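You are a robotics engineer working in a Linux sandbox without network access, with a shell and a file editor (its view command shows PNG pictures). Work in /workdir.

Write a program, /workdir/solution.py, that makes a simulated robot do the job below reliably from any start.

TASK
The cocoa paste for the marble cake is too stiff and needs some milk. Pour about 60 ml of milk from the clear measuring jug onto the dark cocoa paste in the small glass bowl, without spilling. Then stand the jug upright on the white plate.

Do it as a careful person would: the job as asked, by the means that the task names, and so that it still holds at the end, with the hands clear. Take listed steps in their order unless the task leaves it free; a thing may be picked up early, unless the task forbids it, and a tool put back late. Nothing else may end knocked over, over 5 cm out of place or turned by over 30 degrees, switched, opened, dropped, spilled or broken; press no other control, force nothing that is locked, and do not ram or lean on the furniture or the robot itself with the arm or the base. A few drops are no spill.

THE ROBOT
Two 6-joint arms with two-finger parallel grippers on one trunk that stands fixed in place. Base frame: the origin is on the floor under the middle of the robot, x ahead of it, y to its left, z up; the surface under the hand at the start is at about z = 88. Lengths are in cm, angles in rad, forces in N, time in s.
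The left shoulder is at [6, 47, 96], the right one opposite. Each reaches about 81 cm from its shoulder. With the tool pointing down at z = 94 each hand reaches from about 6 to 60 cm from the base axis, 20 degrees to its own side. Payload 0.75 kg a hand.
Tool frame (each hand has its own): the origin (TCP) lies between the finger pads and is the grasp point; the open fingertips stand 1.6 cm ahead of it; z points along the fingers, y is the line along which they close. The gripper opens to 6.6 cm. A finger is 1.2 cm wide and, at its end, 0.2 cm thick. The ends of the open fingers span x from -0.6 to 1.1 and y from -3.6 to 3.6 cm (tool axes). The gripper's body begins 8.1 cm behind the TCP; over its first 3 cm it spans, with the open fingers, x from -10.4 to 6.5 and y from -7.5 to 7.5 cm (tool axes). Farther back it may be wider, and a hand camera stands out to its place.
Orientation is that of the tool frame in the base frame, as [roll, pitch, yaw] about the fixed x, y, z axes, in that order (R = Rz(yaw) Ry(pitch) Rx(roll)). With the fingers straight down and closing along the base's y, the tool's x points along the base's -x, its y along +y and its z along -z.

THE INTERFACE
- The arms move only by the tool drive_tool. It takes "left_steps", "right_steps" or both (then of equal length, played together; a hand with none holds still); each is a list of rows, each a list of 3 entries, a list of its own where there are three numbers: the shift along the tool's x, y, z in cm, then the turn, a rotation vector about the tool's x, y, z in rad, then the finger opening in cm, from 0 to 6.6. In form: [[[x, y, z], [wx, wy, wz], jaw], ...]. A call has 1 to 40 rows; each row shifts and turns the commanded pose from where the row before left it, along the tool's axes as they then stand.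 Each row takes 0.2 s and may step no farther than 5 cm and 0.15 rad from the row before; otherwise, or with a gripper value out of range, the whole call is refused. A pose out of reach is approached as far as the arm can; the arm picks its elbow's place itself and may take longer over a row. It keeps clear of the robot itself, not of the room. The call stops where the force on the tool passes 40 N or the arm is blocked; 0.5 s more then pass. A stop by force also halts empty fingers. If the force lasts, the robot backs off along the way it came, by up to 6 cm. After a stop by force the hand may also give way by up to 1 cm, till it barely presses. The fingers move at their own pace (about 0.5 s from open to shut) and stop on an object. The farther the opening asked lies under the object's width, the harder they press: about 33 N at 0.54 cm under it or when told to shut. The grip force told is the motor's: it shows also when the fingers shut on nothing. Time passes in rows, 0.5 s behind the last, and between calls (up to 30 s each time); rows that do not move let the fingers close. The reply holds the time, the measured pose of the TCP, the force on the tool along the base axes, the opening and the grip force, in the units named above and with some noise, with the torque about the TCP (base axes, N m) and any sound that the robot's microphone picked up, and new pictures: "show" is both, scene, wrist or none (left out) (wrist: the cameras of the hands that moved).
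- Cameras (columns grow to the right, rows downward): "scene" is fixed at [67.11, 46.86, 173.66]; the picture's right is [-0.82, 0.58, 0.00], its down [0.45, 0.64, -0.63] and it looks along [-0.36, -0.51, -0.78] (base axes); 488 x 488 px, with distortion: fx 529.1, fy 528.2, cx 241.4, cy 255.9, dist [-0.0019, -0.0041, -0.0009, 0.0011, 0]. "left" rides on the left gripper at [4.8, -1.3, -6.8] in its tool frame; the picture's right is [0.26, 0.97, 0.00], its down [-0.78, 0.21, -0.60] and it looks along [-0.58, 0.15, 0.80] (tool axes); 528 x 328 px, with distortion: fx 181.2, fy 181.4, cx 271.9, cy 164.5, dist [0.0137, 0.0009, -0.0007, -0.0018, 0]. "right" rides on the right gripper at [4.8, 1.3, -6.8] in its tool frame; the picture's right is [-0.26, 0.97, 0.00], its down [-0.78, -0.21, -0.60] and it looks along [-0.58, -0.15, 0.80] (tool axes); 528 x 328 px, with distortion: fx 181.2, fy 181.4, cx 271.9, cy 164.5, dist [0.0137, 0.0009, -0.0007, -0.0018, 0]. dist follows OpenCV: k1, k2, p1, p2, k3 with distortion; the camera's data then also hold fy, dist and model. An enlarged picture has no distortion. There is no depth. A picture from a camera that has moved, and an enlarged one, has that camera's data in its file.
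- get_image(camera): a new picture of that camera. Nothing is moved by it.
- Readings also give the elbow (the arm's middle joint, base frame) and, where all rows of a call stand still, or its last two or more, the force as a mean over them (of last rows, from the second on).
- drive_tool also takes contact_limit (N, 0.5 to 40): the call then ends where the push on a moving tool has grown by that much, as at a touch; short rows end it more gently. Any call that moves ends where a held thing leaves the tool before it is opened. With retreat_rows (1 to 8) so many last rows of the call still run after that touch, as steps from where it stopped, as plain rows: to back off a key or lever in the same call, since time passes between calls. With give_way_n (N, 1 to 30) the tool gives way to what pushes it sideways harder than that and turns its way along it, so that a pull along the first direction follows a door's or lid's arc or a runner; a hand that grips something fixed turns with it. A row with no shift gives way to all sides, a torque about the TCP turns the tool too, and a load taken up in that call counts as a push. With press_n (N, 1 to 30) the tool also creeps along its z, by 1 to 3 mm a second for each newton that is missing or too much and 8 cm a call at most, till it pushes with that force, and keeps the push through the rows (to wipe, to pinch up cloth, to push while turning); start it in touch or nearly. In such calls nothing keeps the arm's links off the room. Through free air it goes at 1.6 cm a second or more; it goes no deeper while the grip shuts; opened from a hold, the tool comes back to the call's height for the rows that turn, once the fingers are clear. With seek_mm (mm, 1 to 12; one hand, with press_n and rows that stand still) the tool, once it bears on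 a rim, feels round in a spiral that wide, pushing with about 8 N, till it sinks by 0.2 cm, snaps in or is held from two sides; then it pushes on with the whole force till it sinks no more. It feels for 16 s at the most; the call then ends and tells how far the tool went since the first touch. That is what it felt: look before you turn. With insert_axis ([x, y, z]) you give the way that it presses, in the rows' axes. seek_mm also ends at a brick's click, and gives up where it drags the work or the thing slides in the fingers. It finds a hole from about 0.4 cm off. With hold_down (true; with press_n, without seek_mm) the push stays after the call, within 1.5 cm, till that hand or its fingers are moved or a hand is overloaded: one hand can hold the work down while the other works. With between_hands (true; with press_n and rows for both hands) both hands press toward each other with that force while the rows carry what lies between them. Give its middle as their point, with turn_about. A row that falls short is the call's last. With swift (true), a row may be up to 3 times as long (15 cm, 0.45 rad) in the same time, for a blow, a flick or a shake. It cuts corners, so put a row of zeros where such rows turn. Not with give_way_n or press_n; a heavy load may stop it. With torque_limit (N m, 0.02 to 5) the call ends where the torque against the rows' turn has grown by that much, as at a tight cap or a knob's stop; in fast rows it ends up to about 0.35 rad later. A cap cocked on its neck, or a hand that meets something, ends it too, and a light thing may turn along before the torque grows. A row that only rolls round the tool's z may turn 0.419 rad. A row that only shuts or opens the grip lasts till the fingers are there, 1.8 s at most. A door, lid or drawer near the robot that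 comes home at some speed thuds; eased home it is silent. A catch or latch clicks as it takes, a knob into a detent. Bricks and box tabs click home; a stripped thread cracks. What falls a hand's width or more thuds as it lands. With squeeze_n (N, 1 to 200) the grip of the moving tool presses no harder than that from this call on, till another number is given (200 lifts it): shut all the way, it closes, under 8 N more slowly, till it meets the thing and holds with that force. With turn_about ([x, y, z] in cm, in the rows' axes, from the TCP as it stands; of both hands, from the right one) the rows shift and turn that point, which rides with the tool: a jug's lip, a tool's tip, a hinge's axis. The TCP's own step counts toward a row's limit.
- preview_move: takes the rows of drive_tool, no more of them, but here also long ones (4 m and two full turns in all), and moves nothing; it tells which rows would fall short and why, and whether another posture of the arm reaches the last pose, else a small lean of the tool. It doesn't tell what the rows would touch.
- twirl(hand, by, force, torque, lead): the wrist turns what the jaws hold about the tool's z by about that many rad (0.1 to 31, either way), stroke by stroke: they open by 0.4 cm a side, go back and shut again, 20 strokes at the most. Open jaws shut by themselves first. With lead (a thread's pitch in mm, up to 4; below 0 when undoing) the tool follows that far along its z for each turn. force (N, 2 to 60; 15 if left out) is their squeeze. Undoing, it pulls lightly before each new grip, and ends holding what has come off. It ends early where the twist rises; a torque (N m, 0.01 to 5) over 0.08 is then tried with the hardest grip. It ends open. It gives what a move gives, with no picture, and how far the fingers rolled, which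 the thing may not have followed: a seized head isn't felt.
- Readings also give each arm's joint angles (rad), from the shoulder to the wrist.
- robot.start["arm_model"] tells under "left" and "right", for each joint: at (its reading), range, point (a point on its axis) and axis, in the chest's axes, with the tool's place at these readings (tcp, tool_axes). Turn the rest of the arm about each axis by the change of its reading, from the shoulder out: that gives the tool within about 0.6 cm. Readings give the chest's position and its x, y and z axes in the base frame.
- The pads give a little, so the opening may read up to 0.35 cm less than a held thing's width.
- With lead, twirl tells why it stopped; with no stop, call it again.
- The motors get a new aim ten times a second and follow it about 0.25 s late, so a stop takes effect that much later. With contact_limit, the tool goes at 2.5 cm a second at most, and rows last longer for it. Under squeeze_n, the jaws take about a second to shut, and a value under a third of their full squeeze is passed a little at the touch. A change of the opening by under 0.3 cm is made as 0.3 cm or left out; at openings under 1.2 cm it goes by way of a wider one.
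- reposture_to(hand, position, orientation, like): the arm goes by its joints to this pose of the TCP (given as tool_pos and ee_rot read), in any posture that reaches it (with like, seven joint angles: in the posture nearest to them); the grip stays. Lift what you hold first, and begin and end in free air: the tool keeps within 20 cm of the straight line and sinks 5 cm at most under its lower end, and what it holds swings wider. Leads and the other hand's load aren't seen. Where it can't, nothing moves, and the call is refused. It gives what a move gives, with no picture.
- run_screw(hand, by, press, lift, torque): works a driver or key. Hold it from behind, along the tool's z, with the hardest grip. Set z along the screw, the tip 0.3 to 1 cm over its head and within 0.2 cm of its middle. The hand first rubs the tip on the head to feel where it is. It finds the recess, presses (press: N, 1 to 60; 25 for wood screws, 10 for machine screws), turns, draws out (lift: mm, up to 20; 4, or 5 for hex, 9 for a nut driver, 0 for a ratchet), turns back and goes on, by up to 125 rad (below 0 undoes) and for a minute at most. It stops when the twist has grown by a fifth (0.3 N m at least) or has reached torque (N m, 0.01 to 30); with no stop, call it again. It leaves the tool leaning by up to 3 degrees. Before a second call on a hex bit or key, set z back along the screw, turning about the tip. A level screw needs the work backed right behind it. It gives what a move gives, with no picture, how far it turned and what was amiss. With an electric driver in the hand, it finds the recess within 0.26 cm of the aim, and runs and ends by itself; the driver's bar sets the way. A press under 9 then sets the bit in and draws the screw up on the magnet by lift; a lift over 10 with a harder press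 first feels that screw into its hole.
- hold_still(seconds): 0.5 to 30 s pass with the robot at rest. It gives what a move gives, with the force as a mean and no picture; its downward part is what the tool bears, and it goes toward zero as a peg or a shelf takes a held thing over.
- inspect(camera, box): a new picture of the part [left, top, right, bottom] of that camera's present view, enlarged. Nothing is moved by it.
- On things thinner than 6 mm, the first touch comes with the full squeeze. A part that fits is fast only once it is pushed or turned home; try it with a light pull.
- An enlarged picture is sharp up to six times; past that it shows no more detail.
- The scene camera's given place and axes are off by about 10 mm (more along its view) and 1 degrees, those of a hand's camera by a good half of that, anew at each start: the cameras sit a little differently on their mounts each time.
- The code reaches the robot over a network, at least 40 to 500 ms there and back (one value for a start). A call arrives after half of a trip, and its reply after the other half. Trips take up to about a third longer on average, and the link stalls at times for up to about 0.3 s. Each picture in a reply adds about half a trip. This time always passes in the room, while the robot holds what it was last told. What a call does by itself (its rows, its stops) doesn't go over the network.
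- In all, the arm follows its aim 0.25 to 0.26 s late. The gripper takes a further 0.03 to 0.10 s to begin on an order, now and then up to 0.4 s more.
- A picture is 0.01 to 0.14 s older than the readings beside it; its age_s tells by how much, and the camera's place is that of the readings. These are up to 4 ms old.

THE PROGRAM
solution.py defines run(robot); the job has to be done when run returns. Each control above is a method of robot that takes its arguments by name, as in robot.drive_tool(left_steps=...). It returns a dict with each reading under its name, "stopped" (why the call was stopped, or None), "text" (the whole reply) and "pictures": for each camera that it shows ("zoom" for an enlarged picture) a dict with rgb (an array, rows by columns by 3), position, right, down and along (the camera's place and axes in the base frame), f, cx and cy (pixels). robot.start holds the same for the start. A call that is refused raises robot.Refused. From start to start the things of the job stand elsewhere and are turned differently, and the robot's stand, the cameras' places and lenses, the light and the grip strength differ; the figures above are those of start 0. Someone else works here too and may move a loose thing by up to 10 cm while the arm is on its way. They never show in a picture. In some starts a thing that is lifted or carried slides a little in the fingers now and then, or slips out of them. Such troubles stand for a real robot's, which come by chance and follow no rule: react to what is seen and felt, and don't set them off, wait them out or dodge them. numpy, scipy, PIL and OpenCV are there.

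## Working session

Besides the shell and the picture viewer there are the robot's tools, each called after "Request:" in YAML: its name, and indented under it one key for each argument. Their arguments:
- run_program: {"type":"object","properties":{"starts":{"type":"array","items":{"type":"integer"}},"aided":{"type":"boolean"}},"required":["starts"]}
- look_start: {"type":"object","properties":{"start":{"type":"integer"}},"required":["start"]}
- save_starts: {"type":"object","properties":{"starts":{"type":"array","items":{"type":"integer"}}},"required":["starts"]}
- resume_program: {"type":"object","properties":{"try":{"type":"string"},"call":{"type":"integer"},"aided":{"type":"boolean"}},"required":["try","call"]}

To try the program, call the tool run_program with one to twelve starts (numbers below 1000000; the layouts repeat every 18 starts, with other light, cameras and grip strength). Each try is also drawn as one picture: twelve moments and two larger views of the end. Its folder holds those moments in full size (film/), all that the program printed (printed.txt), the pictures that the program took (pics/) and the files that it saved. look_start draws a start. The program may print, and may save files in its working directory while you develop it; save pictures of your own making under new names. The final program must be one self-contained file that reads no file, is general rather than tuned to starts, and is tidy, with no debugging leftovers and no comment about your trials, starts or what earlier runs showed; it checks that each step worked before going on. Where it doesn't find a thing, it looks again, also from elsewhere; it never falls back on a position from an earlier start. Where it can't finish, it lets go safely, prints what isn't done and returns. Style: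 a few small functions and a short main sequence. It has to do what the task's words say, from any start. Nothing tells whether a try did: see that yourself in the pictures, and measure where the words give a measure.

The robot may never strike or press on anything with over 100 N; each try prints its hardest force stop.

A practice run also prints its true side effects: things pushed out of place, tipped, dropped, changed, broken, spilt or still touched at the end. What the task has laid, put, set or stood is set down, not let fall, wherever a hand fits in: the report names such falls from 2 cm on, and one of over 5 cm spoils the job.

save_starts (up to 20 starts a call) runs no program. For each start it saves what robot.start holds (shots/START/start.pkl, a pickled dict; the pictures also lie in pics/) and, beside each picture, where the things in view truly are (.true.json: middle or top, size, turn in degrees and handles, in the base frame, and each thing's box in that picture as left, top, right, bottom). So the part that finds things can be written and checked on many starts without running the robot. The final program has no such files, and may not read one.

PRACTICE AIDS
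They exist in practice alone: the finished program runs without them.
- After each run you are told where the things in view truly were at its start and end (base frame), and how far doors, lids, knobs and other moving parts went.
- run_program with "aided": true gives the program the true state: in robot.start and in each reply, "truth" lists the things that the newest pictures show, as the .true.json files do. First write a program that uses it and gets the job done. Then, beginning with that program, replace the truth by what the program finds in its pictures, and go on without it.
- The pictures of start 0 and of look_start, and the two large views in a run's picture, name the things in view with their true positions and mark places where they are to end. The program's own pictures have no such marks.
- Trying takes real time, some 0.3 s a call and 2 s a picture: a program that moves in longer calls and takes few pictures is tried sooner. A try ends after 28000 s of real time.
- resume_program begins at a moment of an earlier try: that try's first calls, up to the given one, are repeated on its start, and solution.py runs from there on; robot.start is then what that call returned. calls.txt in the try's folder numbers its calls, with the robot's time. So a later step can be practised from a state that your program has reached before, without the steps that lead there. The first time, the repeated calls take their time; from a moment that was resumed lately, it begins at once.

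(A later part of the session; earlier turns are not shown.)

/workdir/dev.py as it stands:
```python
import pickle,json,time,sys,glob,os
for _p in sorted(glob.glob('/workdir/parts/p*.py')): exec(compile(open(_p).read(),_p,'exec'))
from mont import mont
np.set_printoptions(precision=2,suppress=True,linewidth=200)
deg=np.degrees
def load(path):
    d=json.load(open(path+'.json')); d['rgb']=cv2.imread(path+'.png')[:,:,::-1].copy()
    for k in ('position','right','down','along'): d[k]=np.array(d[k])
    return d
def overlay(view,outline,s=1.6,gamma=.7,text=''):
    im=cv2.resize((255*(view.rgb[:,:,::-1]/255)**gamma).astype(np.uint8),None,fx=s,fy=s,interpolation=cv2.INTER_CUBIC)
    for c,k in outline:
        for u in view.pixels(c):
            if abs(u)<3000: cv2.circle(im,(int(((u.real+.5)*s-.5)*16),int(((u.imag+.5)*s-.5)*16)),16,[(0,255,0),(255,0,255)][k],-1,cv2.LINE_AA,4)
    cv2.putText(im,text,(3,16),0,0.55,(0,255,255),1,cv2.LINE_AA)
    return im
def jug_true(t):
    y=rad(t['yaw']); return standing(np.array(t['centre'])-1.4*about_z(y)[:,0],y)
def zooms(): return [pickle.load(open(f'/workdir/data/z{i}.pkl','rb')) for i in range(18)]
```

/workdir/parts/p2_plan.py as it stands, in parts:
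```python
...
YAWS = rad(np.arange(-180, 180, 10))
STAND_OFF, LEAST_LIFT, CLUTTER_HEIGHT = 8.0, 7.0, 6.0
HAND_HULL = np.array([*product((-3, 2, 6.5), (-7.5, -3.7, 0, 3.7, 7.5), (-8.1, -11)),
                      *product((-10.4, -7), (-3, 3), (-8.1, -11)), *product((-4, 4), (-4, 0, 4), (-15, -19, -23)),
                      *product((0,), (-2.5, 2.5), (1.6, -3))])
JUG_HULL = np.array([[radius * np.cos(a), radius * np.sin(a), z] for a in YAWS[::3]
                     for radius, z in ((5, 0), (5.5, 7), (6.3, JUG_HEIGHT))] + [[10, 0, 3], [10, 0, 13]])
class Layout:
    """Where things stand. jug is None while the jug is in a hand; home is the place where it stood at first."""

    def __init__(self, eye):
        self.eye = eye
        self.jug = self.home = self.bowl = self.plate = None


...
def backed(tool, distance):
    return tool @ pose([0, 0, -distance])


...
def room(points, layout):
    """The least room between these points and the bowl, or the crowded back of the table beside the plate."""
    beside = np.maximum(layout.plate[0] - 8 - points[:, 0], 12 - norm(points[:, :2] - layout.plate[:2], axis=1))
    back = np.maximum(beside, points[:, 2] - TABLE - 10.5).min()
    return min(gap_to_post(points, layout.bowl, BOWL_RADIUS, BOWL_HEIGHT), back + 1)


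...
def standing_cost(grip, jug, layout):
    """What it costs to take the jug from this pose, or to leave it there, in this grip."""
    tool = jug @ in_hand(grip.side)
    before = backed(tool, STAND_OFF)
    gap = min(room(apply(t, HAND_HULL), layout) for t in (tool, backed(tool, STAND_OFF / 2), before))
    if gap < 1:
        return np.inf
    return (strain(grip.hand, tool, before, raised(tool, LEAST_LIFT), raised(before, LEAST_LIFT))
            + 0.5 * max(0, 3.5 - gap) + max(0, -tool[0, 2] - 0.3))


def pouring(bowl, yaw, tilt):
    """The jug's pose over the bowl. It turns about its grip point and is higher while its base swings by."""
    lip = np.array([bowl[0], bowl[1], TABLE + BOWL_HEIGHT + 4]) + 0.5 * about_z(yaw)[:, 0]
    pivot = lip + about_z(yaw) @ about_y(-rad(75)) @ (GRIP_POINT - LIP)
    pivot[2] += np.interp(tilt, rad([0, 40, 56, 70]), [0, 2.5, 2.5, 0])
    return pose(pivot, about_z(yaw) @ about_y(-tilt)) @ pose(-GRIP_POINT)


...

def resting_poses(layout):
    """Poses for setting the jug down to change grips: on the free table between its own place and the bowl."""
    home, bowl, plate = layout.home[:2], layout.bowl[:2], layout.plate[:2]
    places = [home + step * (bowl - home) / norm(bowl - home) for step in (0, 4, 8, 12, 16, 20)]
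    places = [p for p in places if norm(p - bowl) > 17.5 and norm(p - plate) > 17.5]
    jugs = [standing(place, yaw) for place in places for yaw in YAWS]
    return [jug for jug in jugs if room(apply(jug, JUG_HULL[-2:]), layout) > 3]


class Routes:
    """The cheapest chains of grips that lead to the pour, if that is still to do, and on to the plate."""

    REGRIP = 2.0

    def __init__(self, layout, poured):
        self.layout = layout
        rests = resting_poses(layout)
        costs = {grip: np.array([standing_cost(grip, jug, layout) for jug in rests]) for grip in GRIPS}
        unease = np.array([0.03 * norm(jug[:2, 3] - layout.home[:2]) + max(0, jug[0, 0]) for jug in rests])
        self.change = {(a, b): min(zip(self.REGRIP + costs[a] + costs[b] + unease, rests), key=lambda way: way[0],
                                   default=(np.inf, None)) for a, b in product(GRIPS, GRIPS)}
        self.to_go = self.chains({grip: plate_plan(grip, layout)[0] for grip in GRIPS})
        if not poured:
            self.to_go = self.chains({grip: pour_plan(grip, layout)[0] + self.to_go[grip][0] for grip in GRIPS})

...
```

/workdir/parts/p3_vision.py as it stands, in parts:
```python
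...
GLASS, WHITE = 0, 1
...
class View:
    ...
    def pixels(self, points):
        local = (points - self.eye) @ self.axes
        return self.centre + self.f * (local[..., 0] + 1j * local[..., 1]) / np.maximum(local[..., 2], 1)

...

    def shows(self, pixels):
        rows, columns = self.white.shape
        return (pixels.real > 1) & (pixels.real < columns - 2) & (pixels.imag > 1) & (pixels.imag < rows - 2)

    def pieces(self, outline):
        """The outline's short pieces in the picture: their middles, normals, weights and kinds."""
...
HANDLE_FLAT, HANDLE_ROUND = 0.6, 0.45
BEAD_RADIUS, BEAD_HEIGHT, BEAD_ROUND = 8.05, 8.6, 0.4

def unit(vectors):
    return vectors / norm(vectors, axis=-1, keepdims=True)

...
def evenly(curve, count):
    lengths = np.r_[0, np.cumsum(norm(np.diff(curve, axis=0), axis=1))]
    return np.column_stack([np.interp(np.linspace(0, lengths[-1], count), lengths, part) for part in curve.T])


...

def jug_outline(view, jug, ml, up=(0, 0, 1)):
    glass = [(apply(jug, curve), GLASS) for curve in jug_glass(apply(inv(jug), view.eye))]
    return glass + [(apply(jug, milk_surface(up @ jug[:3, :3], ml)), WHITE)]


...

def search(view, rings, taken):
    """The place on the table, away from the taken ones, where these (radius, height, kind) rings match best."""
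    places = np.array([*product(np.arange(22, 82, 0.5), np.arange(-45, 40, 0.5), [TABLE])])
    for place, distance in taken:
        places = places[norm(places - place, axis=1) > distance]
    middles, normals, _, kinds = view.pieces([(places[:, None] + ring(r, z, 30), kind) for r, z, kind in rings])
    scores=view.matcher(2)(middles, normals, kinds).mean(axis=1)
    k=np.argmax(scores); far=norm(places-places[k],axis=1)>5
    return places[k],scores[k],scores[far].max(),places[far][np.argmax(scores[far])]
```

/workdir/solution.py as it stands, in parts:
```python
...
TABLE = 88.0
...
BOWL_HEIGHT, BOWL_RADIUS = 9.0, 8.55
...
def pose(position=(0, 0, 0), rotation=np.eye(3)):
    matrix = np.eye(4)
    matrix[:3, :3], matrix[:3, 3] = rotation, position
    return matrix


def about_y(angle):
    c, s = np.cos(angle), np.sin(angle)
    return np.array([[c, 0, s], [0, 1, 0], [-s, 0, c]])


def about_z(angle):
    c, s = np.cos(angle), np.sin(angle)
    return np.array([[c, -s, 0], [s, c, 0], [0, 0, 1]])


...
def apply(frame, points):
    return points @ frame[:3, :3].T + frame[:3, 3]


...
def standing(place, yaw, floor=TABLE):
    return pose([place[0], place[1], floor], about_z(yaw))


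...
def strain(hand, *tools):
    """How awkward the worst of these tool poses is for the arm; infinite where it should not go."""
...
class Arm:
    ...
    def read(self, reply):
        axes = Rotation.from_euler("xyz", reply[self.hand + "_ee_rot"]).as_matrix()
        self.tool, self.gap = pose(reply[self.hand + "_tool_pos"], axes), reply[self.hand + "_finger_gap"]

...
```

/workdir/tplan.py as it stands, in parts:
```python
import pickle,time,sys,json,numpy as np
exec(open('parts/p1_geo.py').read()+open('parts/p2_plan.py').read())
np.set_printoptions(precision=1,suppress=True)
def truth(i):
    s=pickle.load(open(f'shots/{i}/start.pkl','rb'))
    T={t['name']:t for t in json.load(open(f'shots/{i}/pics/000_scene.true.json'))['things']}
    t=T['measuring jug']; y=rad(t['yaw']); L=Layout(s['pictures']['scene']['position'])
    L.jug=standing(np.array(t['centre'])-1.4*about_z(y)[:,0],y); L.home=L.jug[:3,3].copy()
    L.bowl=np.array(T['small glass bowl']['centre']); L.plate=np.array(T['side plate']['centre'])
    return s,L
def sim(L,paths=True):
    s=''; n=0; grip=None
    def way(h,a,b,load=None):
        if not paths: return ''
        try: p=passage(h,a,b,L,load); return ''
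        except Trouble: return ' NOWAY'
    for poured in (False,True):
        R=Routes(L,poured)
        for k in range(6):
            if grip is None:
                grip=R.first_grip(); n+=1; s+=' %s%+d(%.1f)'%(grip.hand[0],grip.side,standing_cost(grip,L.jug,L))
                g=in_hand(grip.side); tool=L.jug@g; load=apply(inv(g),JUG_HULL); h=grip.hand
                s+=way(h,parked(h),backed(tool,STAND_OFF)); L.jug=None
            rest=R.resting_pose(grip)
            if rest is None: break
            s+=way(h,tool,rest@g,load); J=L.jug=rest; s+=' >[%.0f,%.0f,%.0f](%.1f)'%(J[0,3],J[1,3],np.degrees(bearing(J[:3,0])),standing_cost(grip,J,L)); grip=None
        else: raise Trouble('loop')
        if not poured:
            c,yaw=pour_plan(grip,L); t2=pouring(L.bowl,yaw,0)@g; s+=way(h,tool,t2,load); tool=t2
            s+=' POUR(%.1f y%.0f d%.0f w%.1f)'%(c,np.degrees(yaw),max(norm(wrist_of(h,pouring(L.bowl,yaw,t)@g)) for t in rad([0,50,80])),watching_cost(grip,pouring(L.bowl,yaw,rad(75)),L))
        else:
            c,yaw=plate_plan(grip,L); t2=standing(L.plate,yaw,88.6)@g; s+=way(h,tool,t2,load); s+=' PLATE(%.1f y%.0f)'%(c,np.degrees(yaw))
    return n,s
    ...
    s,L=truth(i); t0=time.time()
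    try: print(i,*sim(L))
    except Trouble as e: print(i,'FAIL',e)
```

```bash
cd /workdir
python3 - <<'EOF'
s=open('parts/p3_vision.py').read()
s=s[:s.index("def search(")]
s=s.replace("BEAD_RADIUS, BEAD_HEIGHT, BEAD_ROUND = 8.05, 8.6, 0.4\n","BEAD_RADIUS, BEAD_HEIGHT, BEAD_ROUND = 8.05, 8.6, 0.4\nFINGER = np.array([[1.36, 1.5, -1.4], [0.74, 0.1, 1.7], [-0.14, 0.04, 1.7], [-1.71, 0.47, -2.9]])\n\n")
s=s.replace('''    def shows(self, pixels):
        rows, columns = self.white.shape
        return (pixels.real > 1) & (pixels.real < columns - 2) & (pixels.imag > 1) & (pixels.imag < rows - 2)

''','')
s=s.replace("def jug_outline(view, jug, ml, up=(0, 0, 1)):","def jug_outline(view, jug, ml, up):")
s+='''def finger_outline(tool, gap):
    finger = evenly(FINGER + [0, gap / 2, 0], 50)
    return [(apply(tool, finger * [1, -1, 1]), WHITE), (apply(tool, finger[::-1]), WHITE)]
'''
open('parts/p3_vision.py','w').write(s)

s=open('parts/p2_plan.py').read()
s=s.replace("STAND_OFF, LEAST_LIFT, CLUTTER_HEIGHT = 8.0, 7.0, 6.0","STAND_OFF = pose([2.8, 0, -10.8], about_y(rad(20)))\nLEAST_LIFT, CLUTTER_HEIGHT = 7.0, 6.0")
s=s.replace('''    before = backed(tool, STAND_OFF)
    gap = min(room(apply(t, HAND_HULL), layout) for t in (tool, backed(tool, STAND_OFF / 2), before))''','''    before = tool @ STAND_OFF
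    if strain(grip.hand, tool) == np.inf:
        return np.inf
    gap = min(room(apply(t, HAND_HULL), layout) for t in (tool, backed(tool, 4), before))''')
s=s.replace("TABLE + BOWL_HEIGHT + 4])","TABLE + BOWL_HEIGHT + 3])").replace("[0, 2.5, 2.5, 0]","[1, 3.5, 3.5, 0]")
a=s.index("def resting_poses"); b=s.index("class Routes")
s=s[:a]+'''def resting_poses(layout):
    """Poses for setting the jug down to change grips, on the free front of the table."""
    places = [p for p in layout.spare if min(norm(p - layout.bowl), norm(p - layout.plate)) > 17.5]
    jugs = [standing(place, yaw) for place in places for yaw in YAWS]
    return [jug for jug in jugs if room(apply(jug, JUG_HULL[-2:]), layout) > 3]


'''+s[b:]
s=s.replace('''    """Where things stand. jug is None while the jug is in a hand; home is the place where it stood at first."""

    def __init__(self, eye):
        self.eye = eye
        self.jug = self.home = self.bowl = self.plate = None
''','''    """Where things stand: the jug's pose (None while it is in a hand), the places of the others, the scene camera."""

    def __init__(self, eye, jug, bowl, plate):
        self.eye, self.jug, self.bowl, self.plate = eye, jug, bowl, plate
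        home = jug[:3, 3]
        front = min(home[0], bowl[0], plate[0] - 29)
        self.spare = np.array([*product(np.linspace(front, max(home[0], front + 8), 3),
                                        np.linspace(bowl[1] - 4, home[1], 8), [TABLE])])
''')
s=s.replace("[0.03 * norm(jug[:2, 3] - layout.home[:2]) + max(0, jug[0, 0]) for jug in rests]","[max(0, jug[0, 0]) + 0.1 * max(0, 21 - norm(jug[:3, 3] - layout.bowl)) for jug in rests]")
open('parts/p2_plan.py','w').write(s)

s=open('tplan.py').read()
s=s.replace('''L=Layout(s['pictures']['scene']['position'])
    L.jug=standing(np.array(t['centre'])-1.4*about_z(y)[:,0],y); L.home=L.jug[:3,3].copy()
    L.bowl=np.array(T['small glass bowl']['centre']); L.plate=np.array(T['side plate']['centre'])''','''pl=lambda n:np.array([*T[n]['centre'][:2],88])
    L=Layout(s['pictures']['scene']['position'],standing(np.array(t['centre'])-1.4*about_z(y)[:,0],y),pl('small glass bowl'),pl('side plate'))''').replace("backed(tool,STAND_OFF)","tool@STAND_OFF").replace("print(i,*sim(L))","print(i,*sim(L),'%.1fs'%(time.time()-t0))")
open('tplan.py','w').write(s)
EOF
(python3 tplan.py 0 18 > a.txt &  python3 tplan.py 18 36 > b.txt; wait); cat a.txt b.txt
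```

```text
0 3  l-1(0.2) >[35,5,120](0.3) r-1(0.5) POUR(0.6 y160 d45 w0.6) >[39,11,-180](0.0) l+1(0.0) PLATE(1.2 y-150) 2.1s
1 3  l-1(0.0) >[35,1,110](0.1) r-1(0.6) POUR(0.6 y170 d37 w0.6) >[35,1,140](0.0) l+1(0.3) PLATE(1.5 y-150) 1.5s
2 1  r-1(0.0) POUR(0.9 y170 d48 w0.6) PLATE(3.1 y150) 1.2s
3 2  l-1(1.0) >[35,-10,90](0.2) r-1(0.2) POUR(3.8 y110 d42 w2.7) PLATE(3.1 y150) 1.1s
4 2  l-1(0.1) >[39,17,140](0.3) l+1(0.5) POUR(0.7 y-160 d51 w0.6) PLATE(1.5 y-150) 1.2s
5 3  l+1(0.1) >[39,8,140](0.4) r-1(0.2) POUR(0.7 y160 d45 w0.7) >[39,8,140](0.2) l+1(0.4) PLATE(1.8 y-150) 1.6s
6 2  r+1(0.9) POUR(1.0 y-70 d37 w1.0) >[35,8,-90](0.0) l+1(0.5) PLATE(1.5 y-150) 1.4s
7 2  r-1(0.1) POUR(0.6 y170 d44 w0.6) >[37,9,-180](0.0) l+1(0.0) PLATE(1.5 y-150) 1.6s
8 2  l-1(0.1) POUR(3.5 y50 d54 w2.9) >[38,15,140](0.4) l+1(0.5) PLATE(1.3 y-150) 1.4s
9 4  l-1(0.0) >[35,10,130](0.4) l+1(0.7) >[35,10,-90](0.2) r+1(0.2) POUR(1.2 y-120 d51 w0.6) >[35,10,-90](0.2) l+1(0.2) PLATE(1.2 y-150) 1.9s
10 3  l+1(0.0) >[41,13,-180](0.0) r-1(0.1) POUR(0.6 y160 d34 w0.6) >[41,13,-180](0.1) l+1(0.0) PLATE(1.5 y-150) 2.0s
11 1  l+1(0.8) POUR(1.2 y-160 d53 w0.8) PLATE(1.3 y-150) 0.9s
12 FAIL no grip on the handle leads on from here
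13 3  l-1(0.1) >[31,9,130](0.5) r-1(0.5) POUR(0.6 y-180 d47 w0.6) >[31,13,-170](0.0) l+1(0.3) PLATE(1.2 y-150) 1.6s
14 2  r-1(1.9) POUR(2.0 y120 d50 w1.5) >[40,1,-180](0.0) l+1(0.0) PLATE(1.8 y-150) 1.4s
15 2  r+1(1.0) POUR(1.0 y-70 d37 w1.0) >[35,6,-100](0.3) l+1(0.1) PLATE(1.5 y-150) 1.0s
16 3  l+1(0.0) >[34,16,-170](0.2) r-1(0.1) POUR(0.7 y160 d38 w0.7) >[34,16,-170](0.1) l+1(0.2) PLATE(1.2 y-150) 1.9s
17 3  l-1(0.0) >[35,-1,110](0.3) r-1(0.2) POUR(0.6 y150 d37 w0.6) >[39,9,-180](0.0) l+1(0.0) PLATE(1.5 y-150) 1.8s
18 4  l-1(0.2) >[43,22,150](0.4) l+1(0.4) >[35,5,-100](0.3) r+1(0.1) POUR(2.1 y-120 d53 w1.3) >[35,5,-100](0.1) l+1(0.3) PLATE(1.2 y-150) 1.6s
19 3  l-1(0.0) >[35,1,110](0.1) r-1(0.6) POUR(0.6 y160 d36 w0.6) >[35,1,140](0.0) l+1(0.3) PLATE(1.5 y-150) 1.0s
20 1  r-1(0.0) POUR(1.0 y170 d48 w0.7) PLATE(3.1 y150) 0.8s
21 2  l-1(1.0) >[35,-10,90](0.2) r-1(0.2) POUR(1.1 y-180 d49 w0.6) PLATE(3.1 y150) 1.0s
22 2  l-1(0.1) >[39,17,140](0.3) l+1(0.5) POUR(1.7 y170 d55 w1.0) PLATE(1.5 y-150) 0.8s
23 1  l+1(0.1) POUR(3.5 y-160 d57 w1.0) PLATE(1.8 y-150) 0.4s
24 2  r+1(0.9) POUR(1.0 y-70 d37 w0.9) >[35,8,-90](0.0) l+1(0.5) PLATE(1.5 y-150) 0.9s
25 2  r-1(0.1) POUR(0.6 y160 d42 w0.6) >[37,9,-180](0.0) l+1(0.0) PLATE(1.5 y-150) 1.0s
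26 3  l-1(0.1) >[34,11,140](1.2) r-1(0.3) POUR(1.1 y170 d40 w1.1) >[34,11,140](0.3) l+1(0.4) PLATE(1.3 y-150) 1.0s
27 4  l-1(0.0) >[35,10,130](0.4) l+1(0.7) >[35,10,-90](0.2) r+1(0.2) POUR(2.5 y-120 d51 w1.8) >[35,10,-90](0.2) l+1(0.2) PLATE(1.2 y-150) 1.2s
28 3  l+1(0.0) >[41,13,-180](0.0) r-1(0.1) POUR(0.6 y150 d34 w0.6) >[41,13,-180](0.1) l+1(0.0) PLATE(1.5 y-150) 1.3s
29 1  l+1(0.8) POUR(1.8 y-150 d54 w1.2) PLATE(1.3 y-150) 0.8s
30 FAIL no grip on the handle leads on from here
31 2  l-1(0.1) >[31,13,130](0.3) l+1(0.6) POUR(3.3 y-160 d56 w1.3) PLATE(1.2 y-150) 1.3s
32 2  r-1(1.9) POUR(1.5 y130 d48 w1.3) >[40,1,-180](0.0) l+1(0.0) PLATE(1.8 y-150) 1.6s
33 2  r+1(1.0) POUR(1.0 y-70 d37 w1.0) >[35,6,-100](0.3) l+1(0.1) PLATE(1.5 y-150) 1.2s
34 1  l+1(0.0) POUR(3.1 y-170 d56 w1.1) PLATE(1.2 y-150) 1.0s
35 3  l-1(0.0) >[35,-1,110](0.3) r-1(0.2) POUR(0.6 y150 d37 w0.6) >[39,9,-180](0.0) l+1(0.0) PLATE(1.5 y-150) 1.3s
```

```bash
cd /workdir && ls && cat parts/p1_geo.py
```

```text
a.txt
b.txt
base.py
cal.py
cal2.py
data
dev.py
e1.py
e2.py
fit1.py
m.png
m0.png
m1.png
m2.png
mont.py
parts
pics
runs
shots
solution.py
start0
t2.py
t3.py
t4.py
t5.py
t6.py
t7.py
t8.py
t9.py
tab.py
tplan.py
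"""Pour 60 ml of milk from the measuring jug onto the cocoa paste, then stand the jug on the plate.

Lengths are in cm, angles in rad. A pose is a 4 x 4 matrix in the base frame. The jug's frame has its
origin under the middle of its base, z up its axis and x toward its handle.
"""
from collections import namedtuple
from itertools import product

import cv2
import numpy as np
from numpy import radians as rad
from numpy.linalg import inv, norm
from scipy.optimize import brentq
from scipy.spatial.transform import Rotation

WANTED_ML = 60.0
TABLE = 88.0

SHOULDER = {"left": np.array([6.0, 47.0, 96.0]), "right": np.array([6.0, -47.0, 96.0])}
OTHER = {"left": "right", "right": "left"}
UPPER_ARM, FOREARM, HAND = 30.58, 30.0, 20.0
OPEN, NARROW = 6.6, 3.6

JUG_HEIGHT, JUG_RADIUS = 14.4, 5.87
LIP = np.array([-7.05, 0.0, JUG_HEIGHT])
GRIP_POINT = np.array([9.5, 0.0, 9.2])
GRIP_PITCH, BAR_SLANT = rad(25), rad(2)
BOWL_HEIGHT, BOWL_RADIUS = 9.0, 8.55
PLATE_HEIGHT, PLATE_RADIUS, PLATE_FLOOR = 1.9, 9.98, 0.6


class Trouble(Exception):
    """A step did not work."""


# ---------------------------------------------------------------- poses and kinematics

def pose(position=(0, 0, 0), rotation=np.eye(3)):
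    matrix = np.eye(4)
    matrix[:3, :3], matrix[:3, 3] = rotation, position
    return matrix


def about_y(angle):
    c, s = np.cos(angle), np.sin(angle)
    return np.array([[c, 0, s], [0, 1, 0], [-s, 0, c]])


def about_z(angle):
    c, s = np.cos(angle), np.sin(angle)
    return np.array([[c, -s, 0], [s, c, 0], [0, 0, 1]])


def turned(vector):
    return cv2.Rodrigues(np.array(vector, float))[0]


def turn_of(rotation):
    return Rotation.from_matrix(rotation).as_rotvec()


def apply(frame, points):
    return points @ frame[:3, :3].T + frame[:3, 3]


def raised(frame, height):
    return pose([0, 0, height]) @ frame


def bearing(vector):
    return np.arctan2(vector[1], vector[0])


def wrapped(angle):
    return (angle + np.pi) % (2 * np.pi) - np.pi


def aimed(azimuth, pitch):
    """The tool's axes when its fingers point along the azimuth, pitched down, and close level."""
    return about_z(azimuth) @ about_y(np.pi / 2 + pitch)


def standing(place, yaw, floor=TABLE):
    return pose([place[0], place[1], floor], about_z(yaw))


def wrist_of(hand, tool):
    return tool[:3, 3] - HAND * tool[:3, 2] - SHOULDER[hand]


def joints(hand, tool):
    """Waist, shoulder, elbow and the three wrist angles, with the wrist pitch positive."""
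    wrist = wrist_of(hand, tool)
    reach = np.clip(norm(wrist), 5, UPPER_ARM + FOREARM - 0.01)
    rise = np.arctan2(wrist[2], np.hypot(wrist[0], wrist[1]))
    upper = rise + np.arccos((reach ** 2 + UPPER_ARM ** 2 - FOREARM ** 2) / (2 * reach * UPPER_ARM))
    fore = rise - np.arccos((reach ** 2 - UPPER_ARM ** 2 + FOREARM ** 2) / (2 * reach * FOREARM))
    m = about_y(fore) @ about_z(-bearing(wrist)) @ tool[:3, :3] @ about_y(-np.pi / 2)
    return np.array([bearing(wrist), 1.373 - upper, 0.197 + upper - fore, np.arctan2(m[1, 0], -m[2, 0]),
                     np.arccos(np.clip(m[0, 0], -1, 1)), np.arctan2(m[0, 1], m[0, 2])])


def arm_points(hand, tool):
    """Points along the upper arm and the forearm."""
    waist, shoulder = joints(hand, tool)[:2]
    elbow = UPPER_ARM * aimed(waist, shoulder - 1.373)[:, 2]
    return SHOULDER[hand] + np.vstack([np.linspace(0 * elbow, elbow, 7), np.linspace(elbow, wrist_of(hand, tool), 8)])


def strain(hand, *tools):
    """How awkward the worst of these tool poses is for the arm; infinite where it should not go."""
    worst = 0.0
    for tool in tools:
        reach, q = norm(wrist_of(hand, tool)), joints(hand, tool)
        rolled = max(abs(q[3]), abs(q[5]))
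        if not 18 < reach < 57.8 or not 0.15 < q[4] < 2.12 or rolled > 2.85 or q[1] < -1.5:
            return np.inf
        worst = max(worst, (max(0, reach - 49) / 7) ** 3 + 3 * max(0, 0.45 - q[4]) + max(0, q[4] - 1.6)
                    + max(0, rolled - 2.2))
    return worst


def line(start, end):
    """A straight path from one pose to another, as a function of 0..1."""
    turn = turn_of(end[:3, :3] @ start[:3, :3].T)
    return lambda u: pose(start[:3, 3] + u * (end - start)[:3, 3], turned(u * turn) @ start[:3, :3])


def swing(hand, start, end, hump=0.0):
    """A path round the shoulder on which the tool's heading, pitch and roll change evenly."""
    def polar(tool):
        wrist = wrist_of(hand, tool)
        heading = bearing(tool[:3, 1]) - np.pi / 2
        rest = Rotation.from_matrix(about_z(-heading) @ tool[:3, :3] @ about_y(-np.pi / 2)).as_euler("ZXY")
        return np.array([bearing(wrist), norm(wrist[:2]), tool[2, 3], wrapped(heading - bearing(wrist)), *rest[1:]])

    def path(u):
        azimuth, radius, height, heading, roll, pitch = (1 - u) * first + u * last
        axes = Rotation.from_euler("ZXY", [azimuth + heading, roll, pitch + np.pi / 2]).as_matrix()
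        place = SHOULDER[hand] + radius * about_z(azimuth)[:, 0] + HAND * axes[:, 2]
        return pose([place[0], place[1], height + hump * np.sin(np.pi * u)], axes)

    first, last = polar(start), polar(end)
    return path
```

```bash
cd /workdir && cat parts/p2_plan.py
```

```text
# ---------------------------------------------------------------- planning

Grip = namedtuple("Grip", "hand side")
GRIPS = [Grip(hand, side) for hand in SHOULDER for side in (1, -1)]
YAWS = rad(np.arange(-180, 180, 10))
STAND_OFF = pose([2.8, 0, -10.8], about_y(rad(20)))
LEAST_LIFT, CLUTTER_HEIGHT = 7.0, 6.0
HAND_HULL = np.array([*product((-3, 2, 6.5), (-7.5, -3.7, 0, 3.7, 7.5), (-8.1, -11)),
                      *product((-10.4, -7), (-3, 3), (-8.1, -11)), *product((-4, 4), (-4, 0, 4), (-15, -19, -23)),
                      *product((0,), (-2.5, 2.5), (1.6, -3))])
JUG_HULL = np.array([[radius * np.cos(a), radius * np.sin(a), z] for a in YAWS[::3]
                     for radius, z in ((5, 0), (5.5, 7), (6.3, JUG_HEIGHT))] + [[10, 0, 3], [10, 0, 13]])


class Layout:
    """Where things stand: the jug's pose (None while it is in a hand), the places of the others, the scene camera."""

    def __init__(self, eye, jug, bowl, plate):
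        self.eye, self.jug, self.bowl, self.plate = eye, jug, bowl, plate
        home = jug[:3, 3]
        front = min(home[0], bowl[0], plate[0] - 29)
        self.spare = np.array([*product(np.linspace(front, max(home[0], front + 8), 3),
                                        np.linspace(bowl[1] - 4, home[1], 8), [TABLE])])


def in_hand(side):
    """The tool in the jug's frame: it comes from the side and puts one finger through the handle."""
    return pose(GRIP_POINT, about_y(BAR_SLANT) @ aimed(side * np.pi / 2, GRIP_PITCH))


def backed(tool, distance):
    return tool @ pose([0, 0, -distance])


def parked(hand):
    """Out of the way at the arm's own side, with the hand's camera looking at the wall."""
    outward = np.sign(SHOULDER[hand][1]) * rad(60)
    return pose(SHOULDER[hand] + 38 * about_z(outward)[:, 0] + [0, 0, 27], aimed(outward, rad(25)))


def gap_to_post(points, place, radius, height):
    return np.maximum(norm(points[:, :2] - place[:2], axis=1) - radius, points[:, 2] - TABLE - height).min()


def room(points, layout):
    """The least room between these points and the bowl, or the crowded back of the table beside the plate."""
    beside = np.maximum(layout.plate[0] - 8 - points[:, 0], 12 - norm(points[:, :2] - layout.plate[:2], axis=1))
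    back = np.maximum(beside, points[:, 2] - TABLE - 10.5).min()
    return min(gap_to_post(points, layout.bowl, BOWL_RADIUS, BOWL_HEIGHT), back + 1)


def sight_gap(eye, targets, points):
    """How near these points come to the lines of sight from the eye to the targets."""
    rays = targets - eye
    share = np.clip((points - eye) @ rays.T / (rays ** 2).sum(axis=1), 0, 1)
    return norm(points[:, None] - eye - share[..., None] * rays, axis=2).min()


def passage(hand, start, end, layout, load=None):
    """Paths that lead up, across and down from one tool pose to another. load: the held jug's hull, in tool axes."""
    hull = HAND_HULL if load is None else np.vstack([HAND_HULL, load])

    def cost(up, down, hump):
        path = swing(hand, raised(start, up), raised(end, down), hump)
        tools = [path(u) for u in np.linspace(0, 1, 25)]
        points = np.vstack([apply(tool, hull) for tool in tools])
        gap = room(points, layout)
        if layout.jug is not None:
            gap = min(gap, gap_to_post(points, layout.jug[:3, 3], JUG_RADIUS + 1, JUG_HEIGHT))
        low = max(0, TABLE + CLUTTER_HEIGHT + 3 - points[:, 2].min())
        if gap < 2 or np.abs(np.diff([joints(hand, tool) for tool in tools], axis=0)).max() > 1.5:
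            return np.inf
        return strain(hand, *tools) + 0.6 * max(0, 5 - gap) + 0.8 * low + 0.02 * (up + down + hump)

    def lifts(tool):
        aloft = apply(tool, hull)[:, 2].min() > TABLE + 12
        return [z for z in ((0, 4, 8) if aloft else (LEAST_LIFT, 10, 14, 18)) if strain(hand, raised(tool, z)) < np.inf]

    best = min([(cost(*choice), choice) for choice in product(lifts(start), lifts(end), (0, 6, 14))],
               default=(np.inf, None))
    if best[0] == np.inf:
        raise Trouble(f"there is no clear way for the {hand} hand")
    up, down, hump = best[1]
    above_start, above_end = raised(start, up), raised(end, down)
    return [line(start, above_start), swing(hand, above_start, above_end, hump), line(above_end, end)]


def standing_cost(grip, jug, layout):
    """What it costs to take the jug from this pose, or to leave it there, in this grip."""
    tool = jug @ in_hand(grip.side)
    before = tool @ STAND_OFF
    if strain(grip.hand, tool) == np.inf:
        return np.inf
    gap = min(room(apply(t, HAND_HULL), layout) for t in (tool, backed(tool, 4), before))
    if gap < 1:
        return np.inf
    return (strain(grip.hand, tool, before, raised(tool, LEAST_LIFT), raised(before, LEAST_LIFT))
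            + 0.5 * max(0, 3.5 - gap) + max(0, -tool[0, 2] - 0.3))


def pouring(bowl, yaw, tilt):
    """The jug's pose over the bowl. It turns about its grip point and is higher while its base swings by."""
    lip = np.array([bowl[0], bowl[1], TABLE + BOWL_HEIGHT + 3]) + 0.5 * about_z(yaw)[:, 0]
    pivot = lip + about_z(yaw) @ about_y(-rad(75)) @ (GRIP_POINT - LIP)
    pivot[2] += np.interp(tilt, rad([0, 40, 56, 70]), [1, 3.5, 3.5, 0])
    return pose(pivot, about_z(yaw) @ about_y(-tilt)) @ pose(-GRIP_POINT)


def watching_cost(grip, jug, layout):
    """How badly the scene camera would see the tilted jug's milk: hidden by the arm, or against something white."""
    tool = jug @ in_hand(grip.side)
    milk = apply(jug, np.array([[-2, -4.5, 0], [-2, 4.5, 0], [-4, -3, 7], [-4, 3, 7], [-5, 0, 0], [-6, 0, 12]]))
    hand, arm = apply(tool, HAND_HULL[:-4]), arm_points(grip.hand, tool)

    def clear(targets):
        return min(sight_gap(layout.eye, targets, hand) - 1.5, sight_gap(layout.eye, targets, arm) - 5)

    if clear(milk) < 0:
        return np.inf
    rays = milk[:5] - layout.eye
    behind = milk[:5] + rays * ((TABLE + 2.5 - milk[:5, 2]) / rays[:, 2])[:, None]
    white = min(norm(behind[:, :2] - layout.bowl[:2], axis=1).min() - 6.5,
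                norm(behind[:, :2] - layout.plate[:2], axis=1).min() - PLATE_RADIUS)
    along = rays[0, :2] @ jug[:2, 2] / norm(rays[0, :2])
    return (0.5 * max(0, 3 - clear(milk)) + 0.3 * max(0, 2 - clear(apply(jug, JUG_HULL[2::3])))
            + 0.6 * max(0, 2.5 - white) + 0.7 * along ** 2)


def pour_plan(grip, layout):
    """Cost and the jug's yaw for the best pour in this grip."""
    def cost(yaw):
        tools = [pouring(layout.bowl, yaw, tilt) @ in_hand(grip.side) for tilt in rad([0, 20, 40, 55, 70, 85])]
        awkward = strain(grip.hand, *tools)
        if awkward == np.inf or np.abs(np.diff([joints(grip.hand, tool) for tool in tools], axis=0)).max() > 1.5:
            return np.inf
        return 1.5 * awkward + watching_cost(grip, pouring(layout.bowl, yaw, rad(75)), layout)

    return min((cost(yaw), yaw) for yaw in YAWS)


def plate_plan(grip, layout):
    """Cost and the jug's yaw for standing it on the plate, with the hand on the robot's side."""
    return min((standing_cost(grip, standing(layout.plate, yaw, TABLE + PLATE_FLOOR), layout), yaw)
               for yaw in YAWS if np.cos(yaw) < -0.45)


def resting_poses(layout):
    """Poses for setting the jug down to change grips, on the free front of the table."""
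    places = [p for p in layout.spare if min(norm(p - layout.bowl), norm(p - layout.plate)) > 17.5]
    jugs = [standing(place, yaw) for place in places for yaw in YAWS]
    return [jug for jug in jugs if room(apply(jug, JUG_HULL[-2:]), layout) > 3]


class Routes:
    """The cheapest chains of grips that lead to the pour, if that is still to do, and on to the plate."""

    REGRIP = 2.0

    def __init__(self, layout, poured):
        self.layout = layout
        rests = resting_poses(layout)
        costs = {grip: np.array([standing_cost(grip, jug, layout) for jug in rests]) for grip in GRIPS}
        unease = np.array([max(0, jug[0, 0]) + 0.1 * max(0, 21 - norm(jug[:3, 3] - layout.bowl)) for jug in rests])
        self.change = {(a, b): min(zip(self.REGRIP + costs[a] + costs[b] + unease, rests), key=lambda way: way[0],
                                   default=(np.inf, None)) for a, b in product(GRIPS, GRIPS)}
        self.to_go = self.chains({grip: plate_plan(grip, layout)[0] for grip in GRIPS})
        if not poured:
            self.to_go = self.chains({grip: pour_plan(grip, layout)[0] + self.to_go[grip][0] for grip in GRIPS})

    def chains(self, goal_costs):
        """For each grip: the cost to the goal, and the next grip (None if it serves as it is)."""
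        best = {grip: (cost, None) for grip, cost in goal_costs.items()}
        for _, a, b in product(range(3), GRIPS, GRIPS):
            if self.change[a, b][0] + best[b][0] < best[a][0]:
                best[a] = (self.change[a, b][0] + best[b][0], b)
        return best

    def first_grip(self):
        cost, grip = min((standing_cost(grip, self.layout.jug, self.layout) + self.to_go[grip][0], grip) for grip in GRIPS)
        if cost == np.inf:
            raise Trouble("no grip on the handle leads on from here")
        return grip

    def resting_pose(self, grip):
        """Where to set the jug down for the next grip; None if this grip serves."""
        cost, following = self.to_go[grip]
        if cost == np.inf:
            raise Trouble("this grip leads nowhere")
        return following and self.change[grip, following][1]
```

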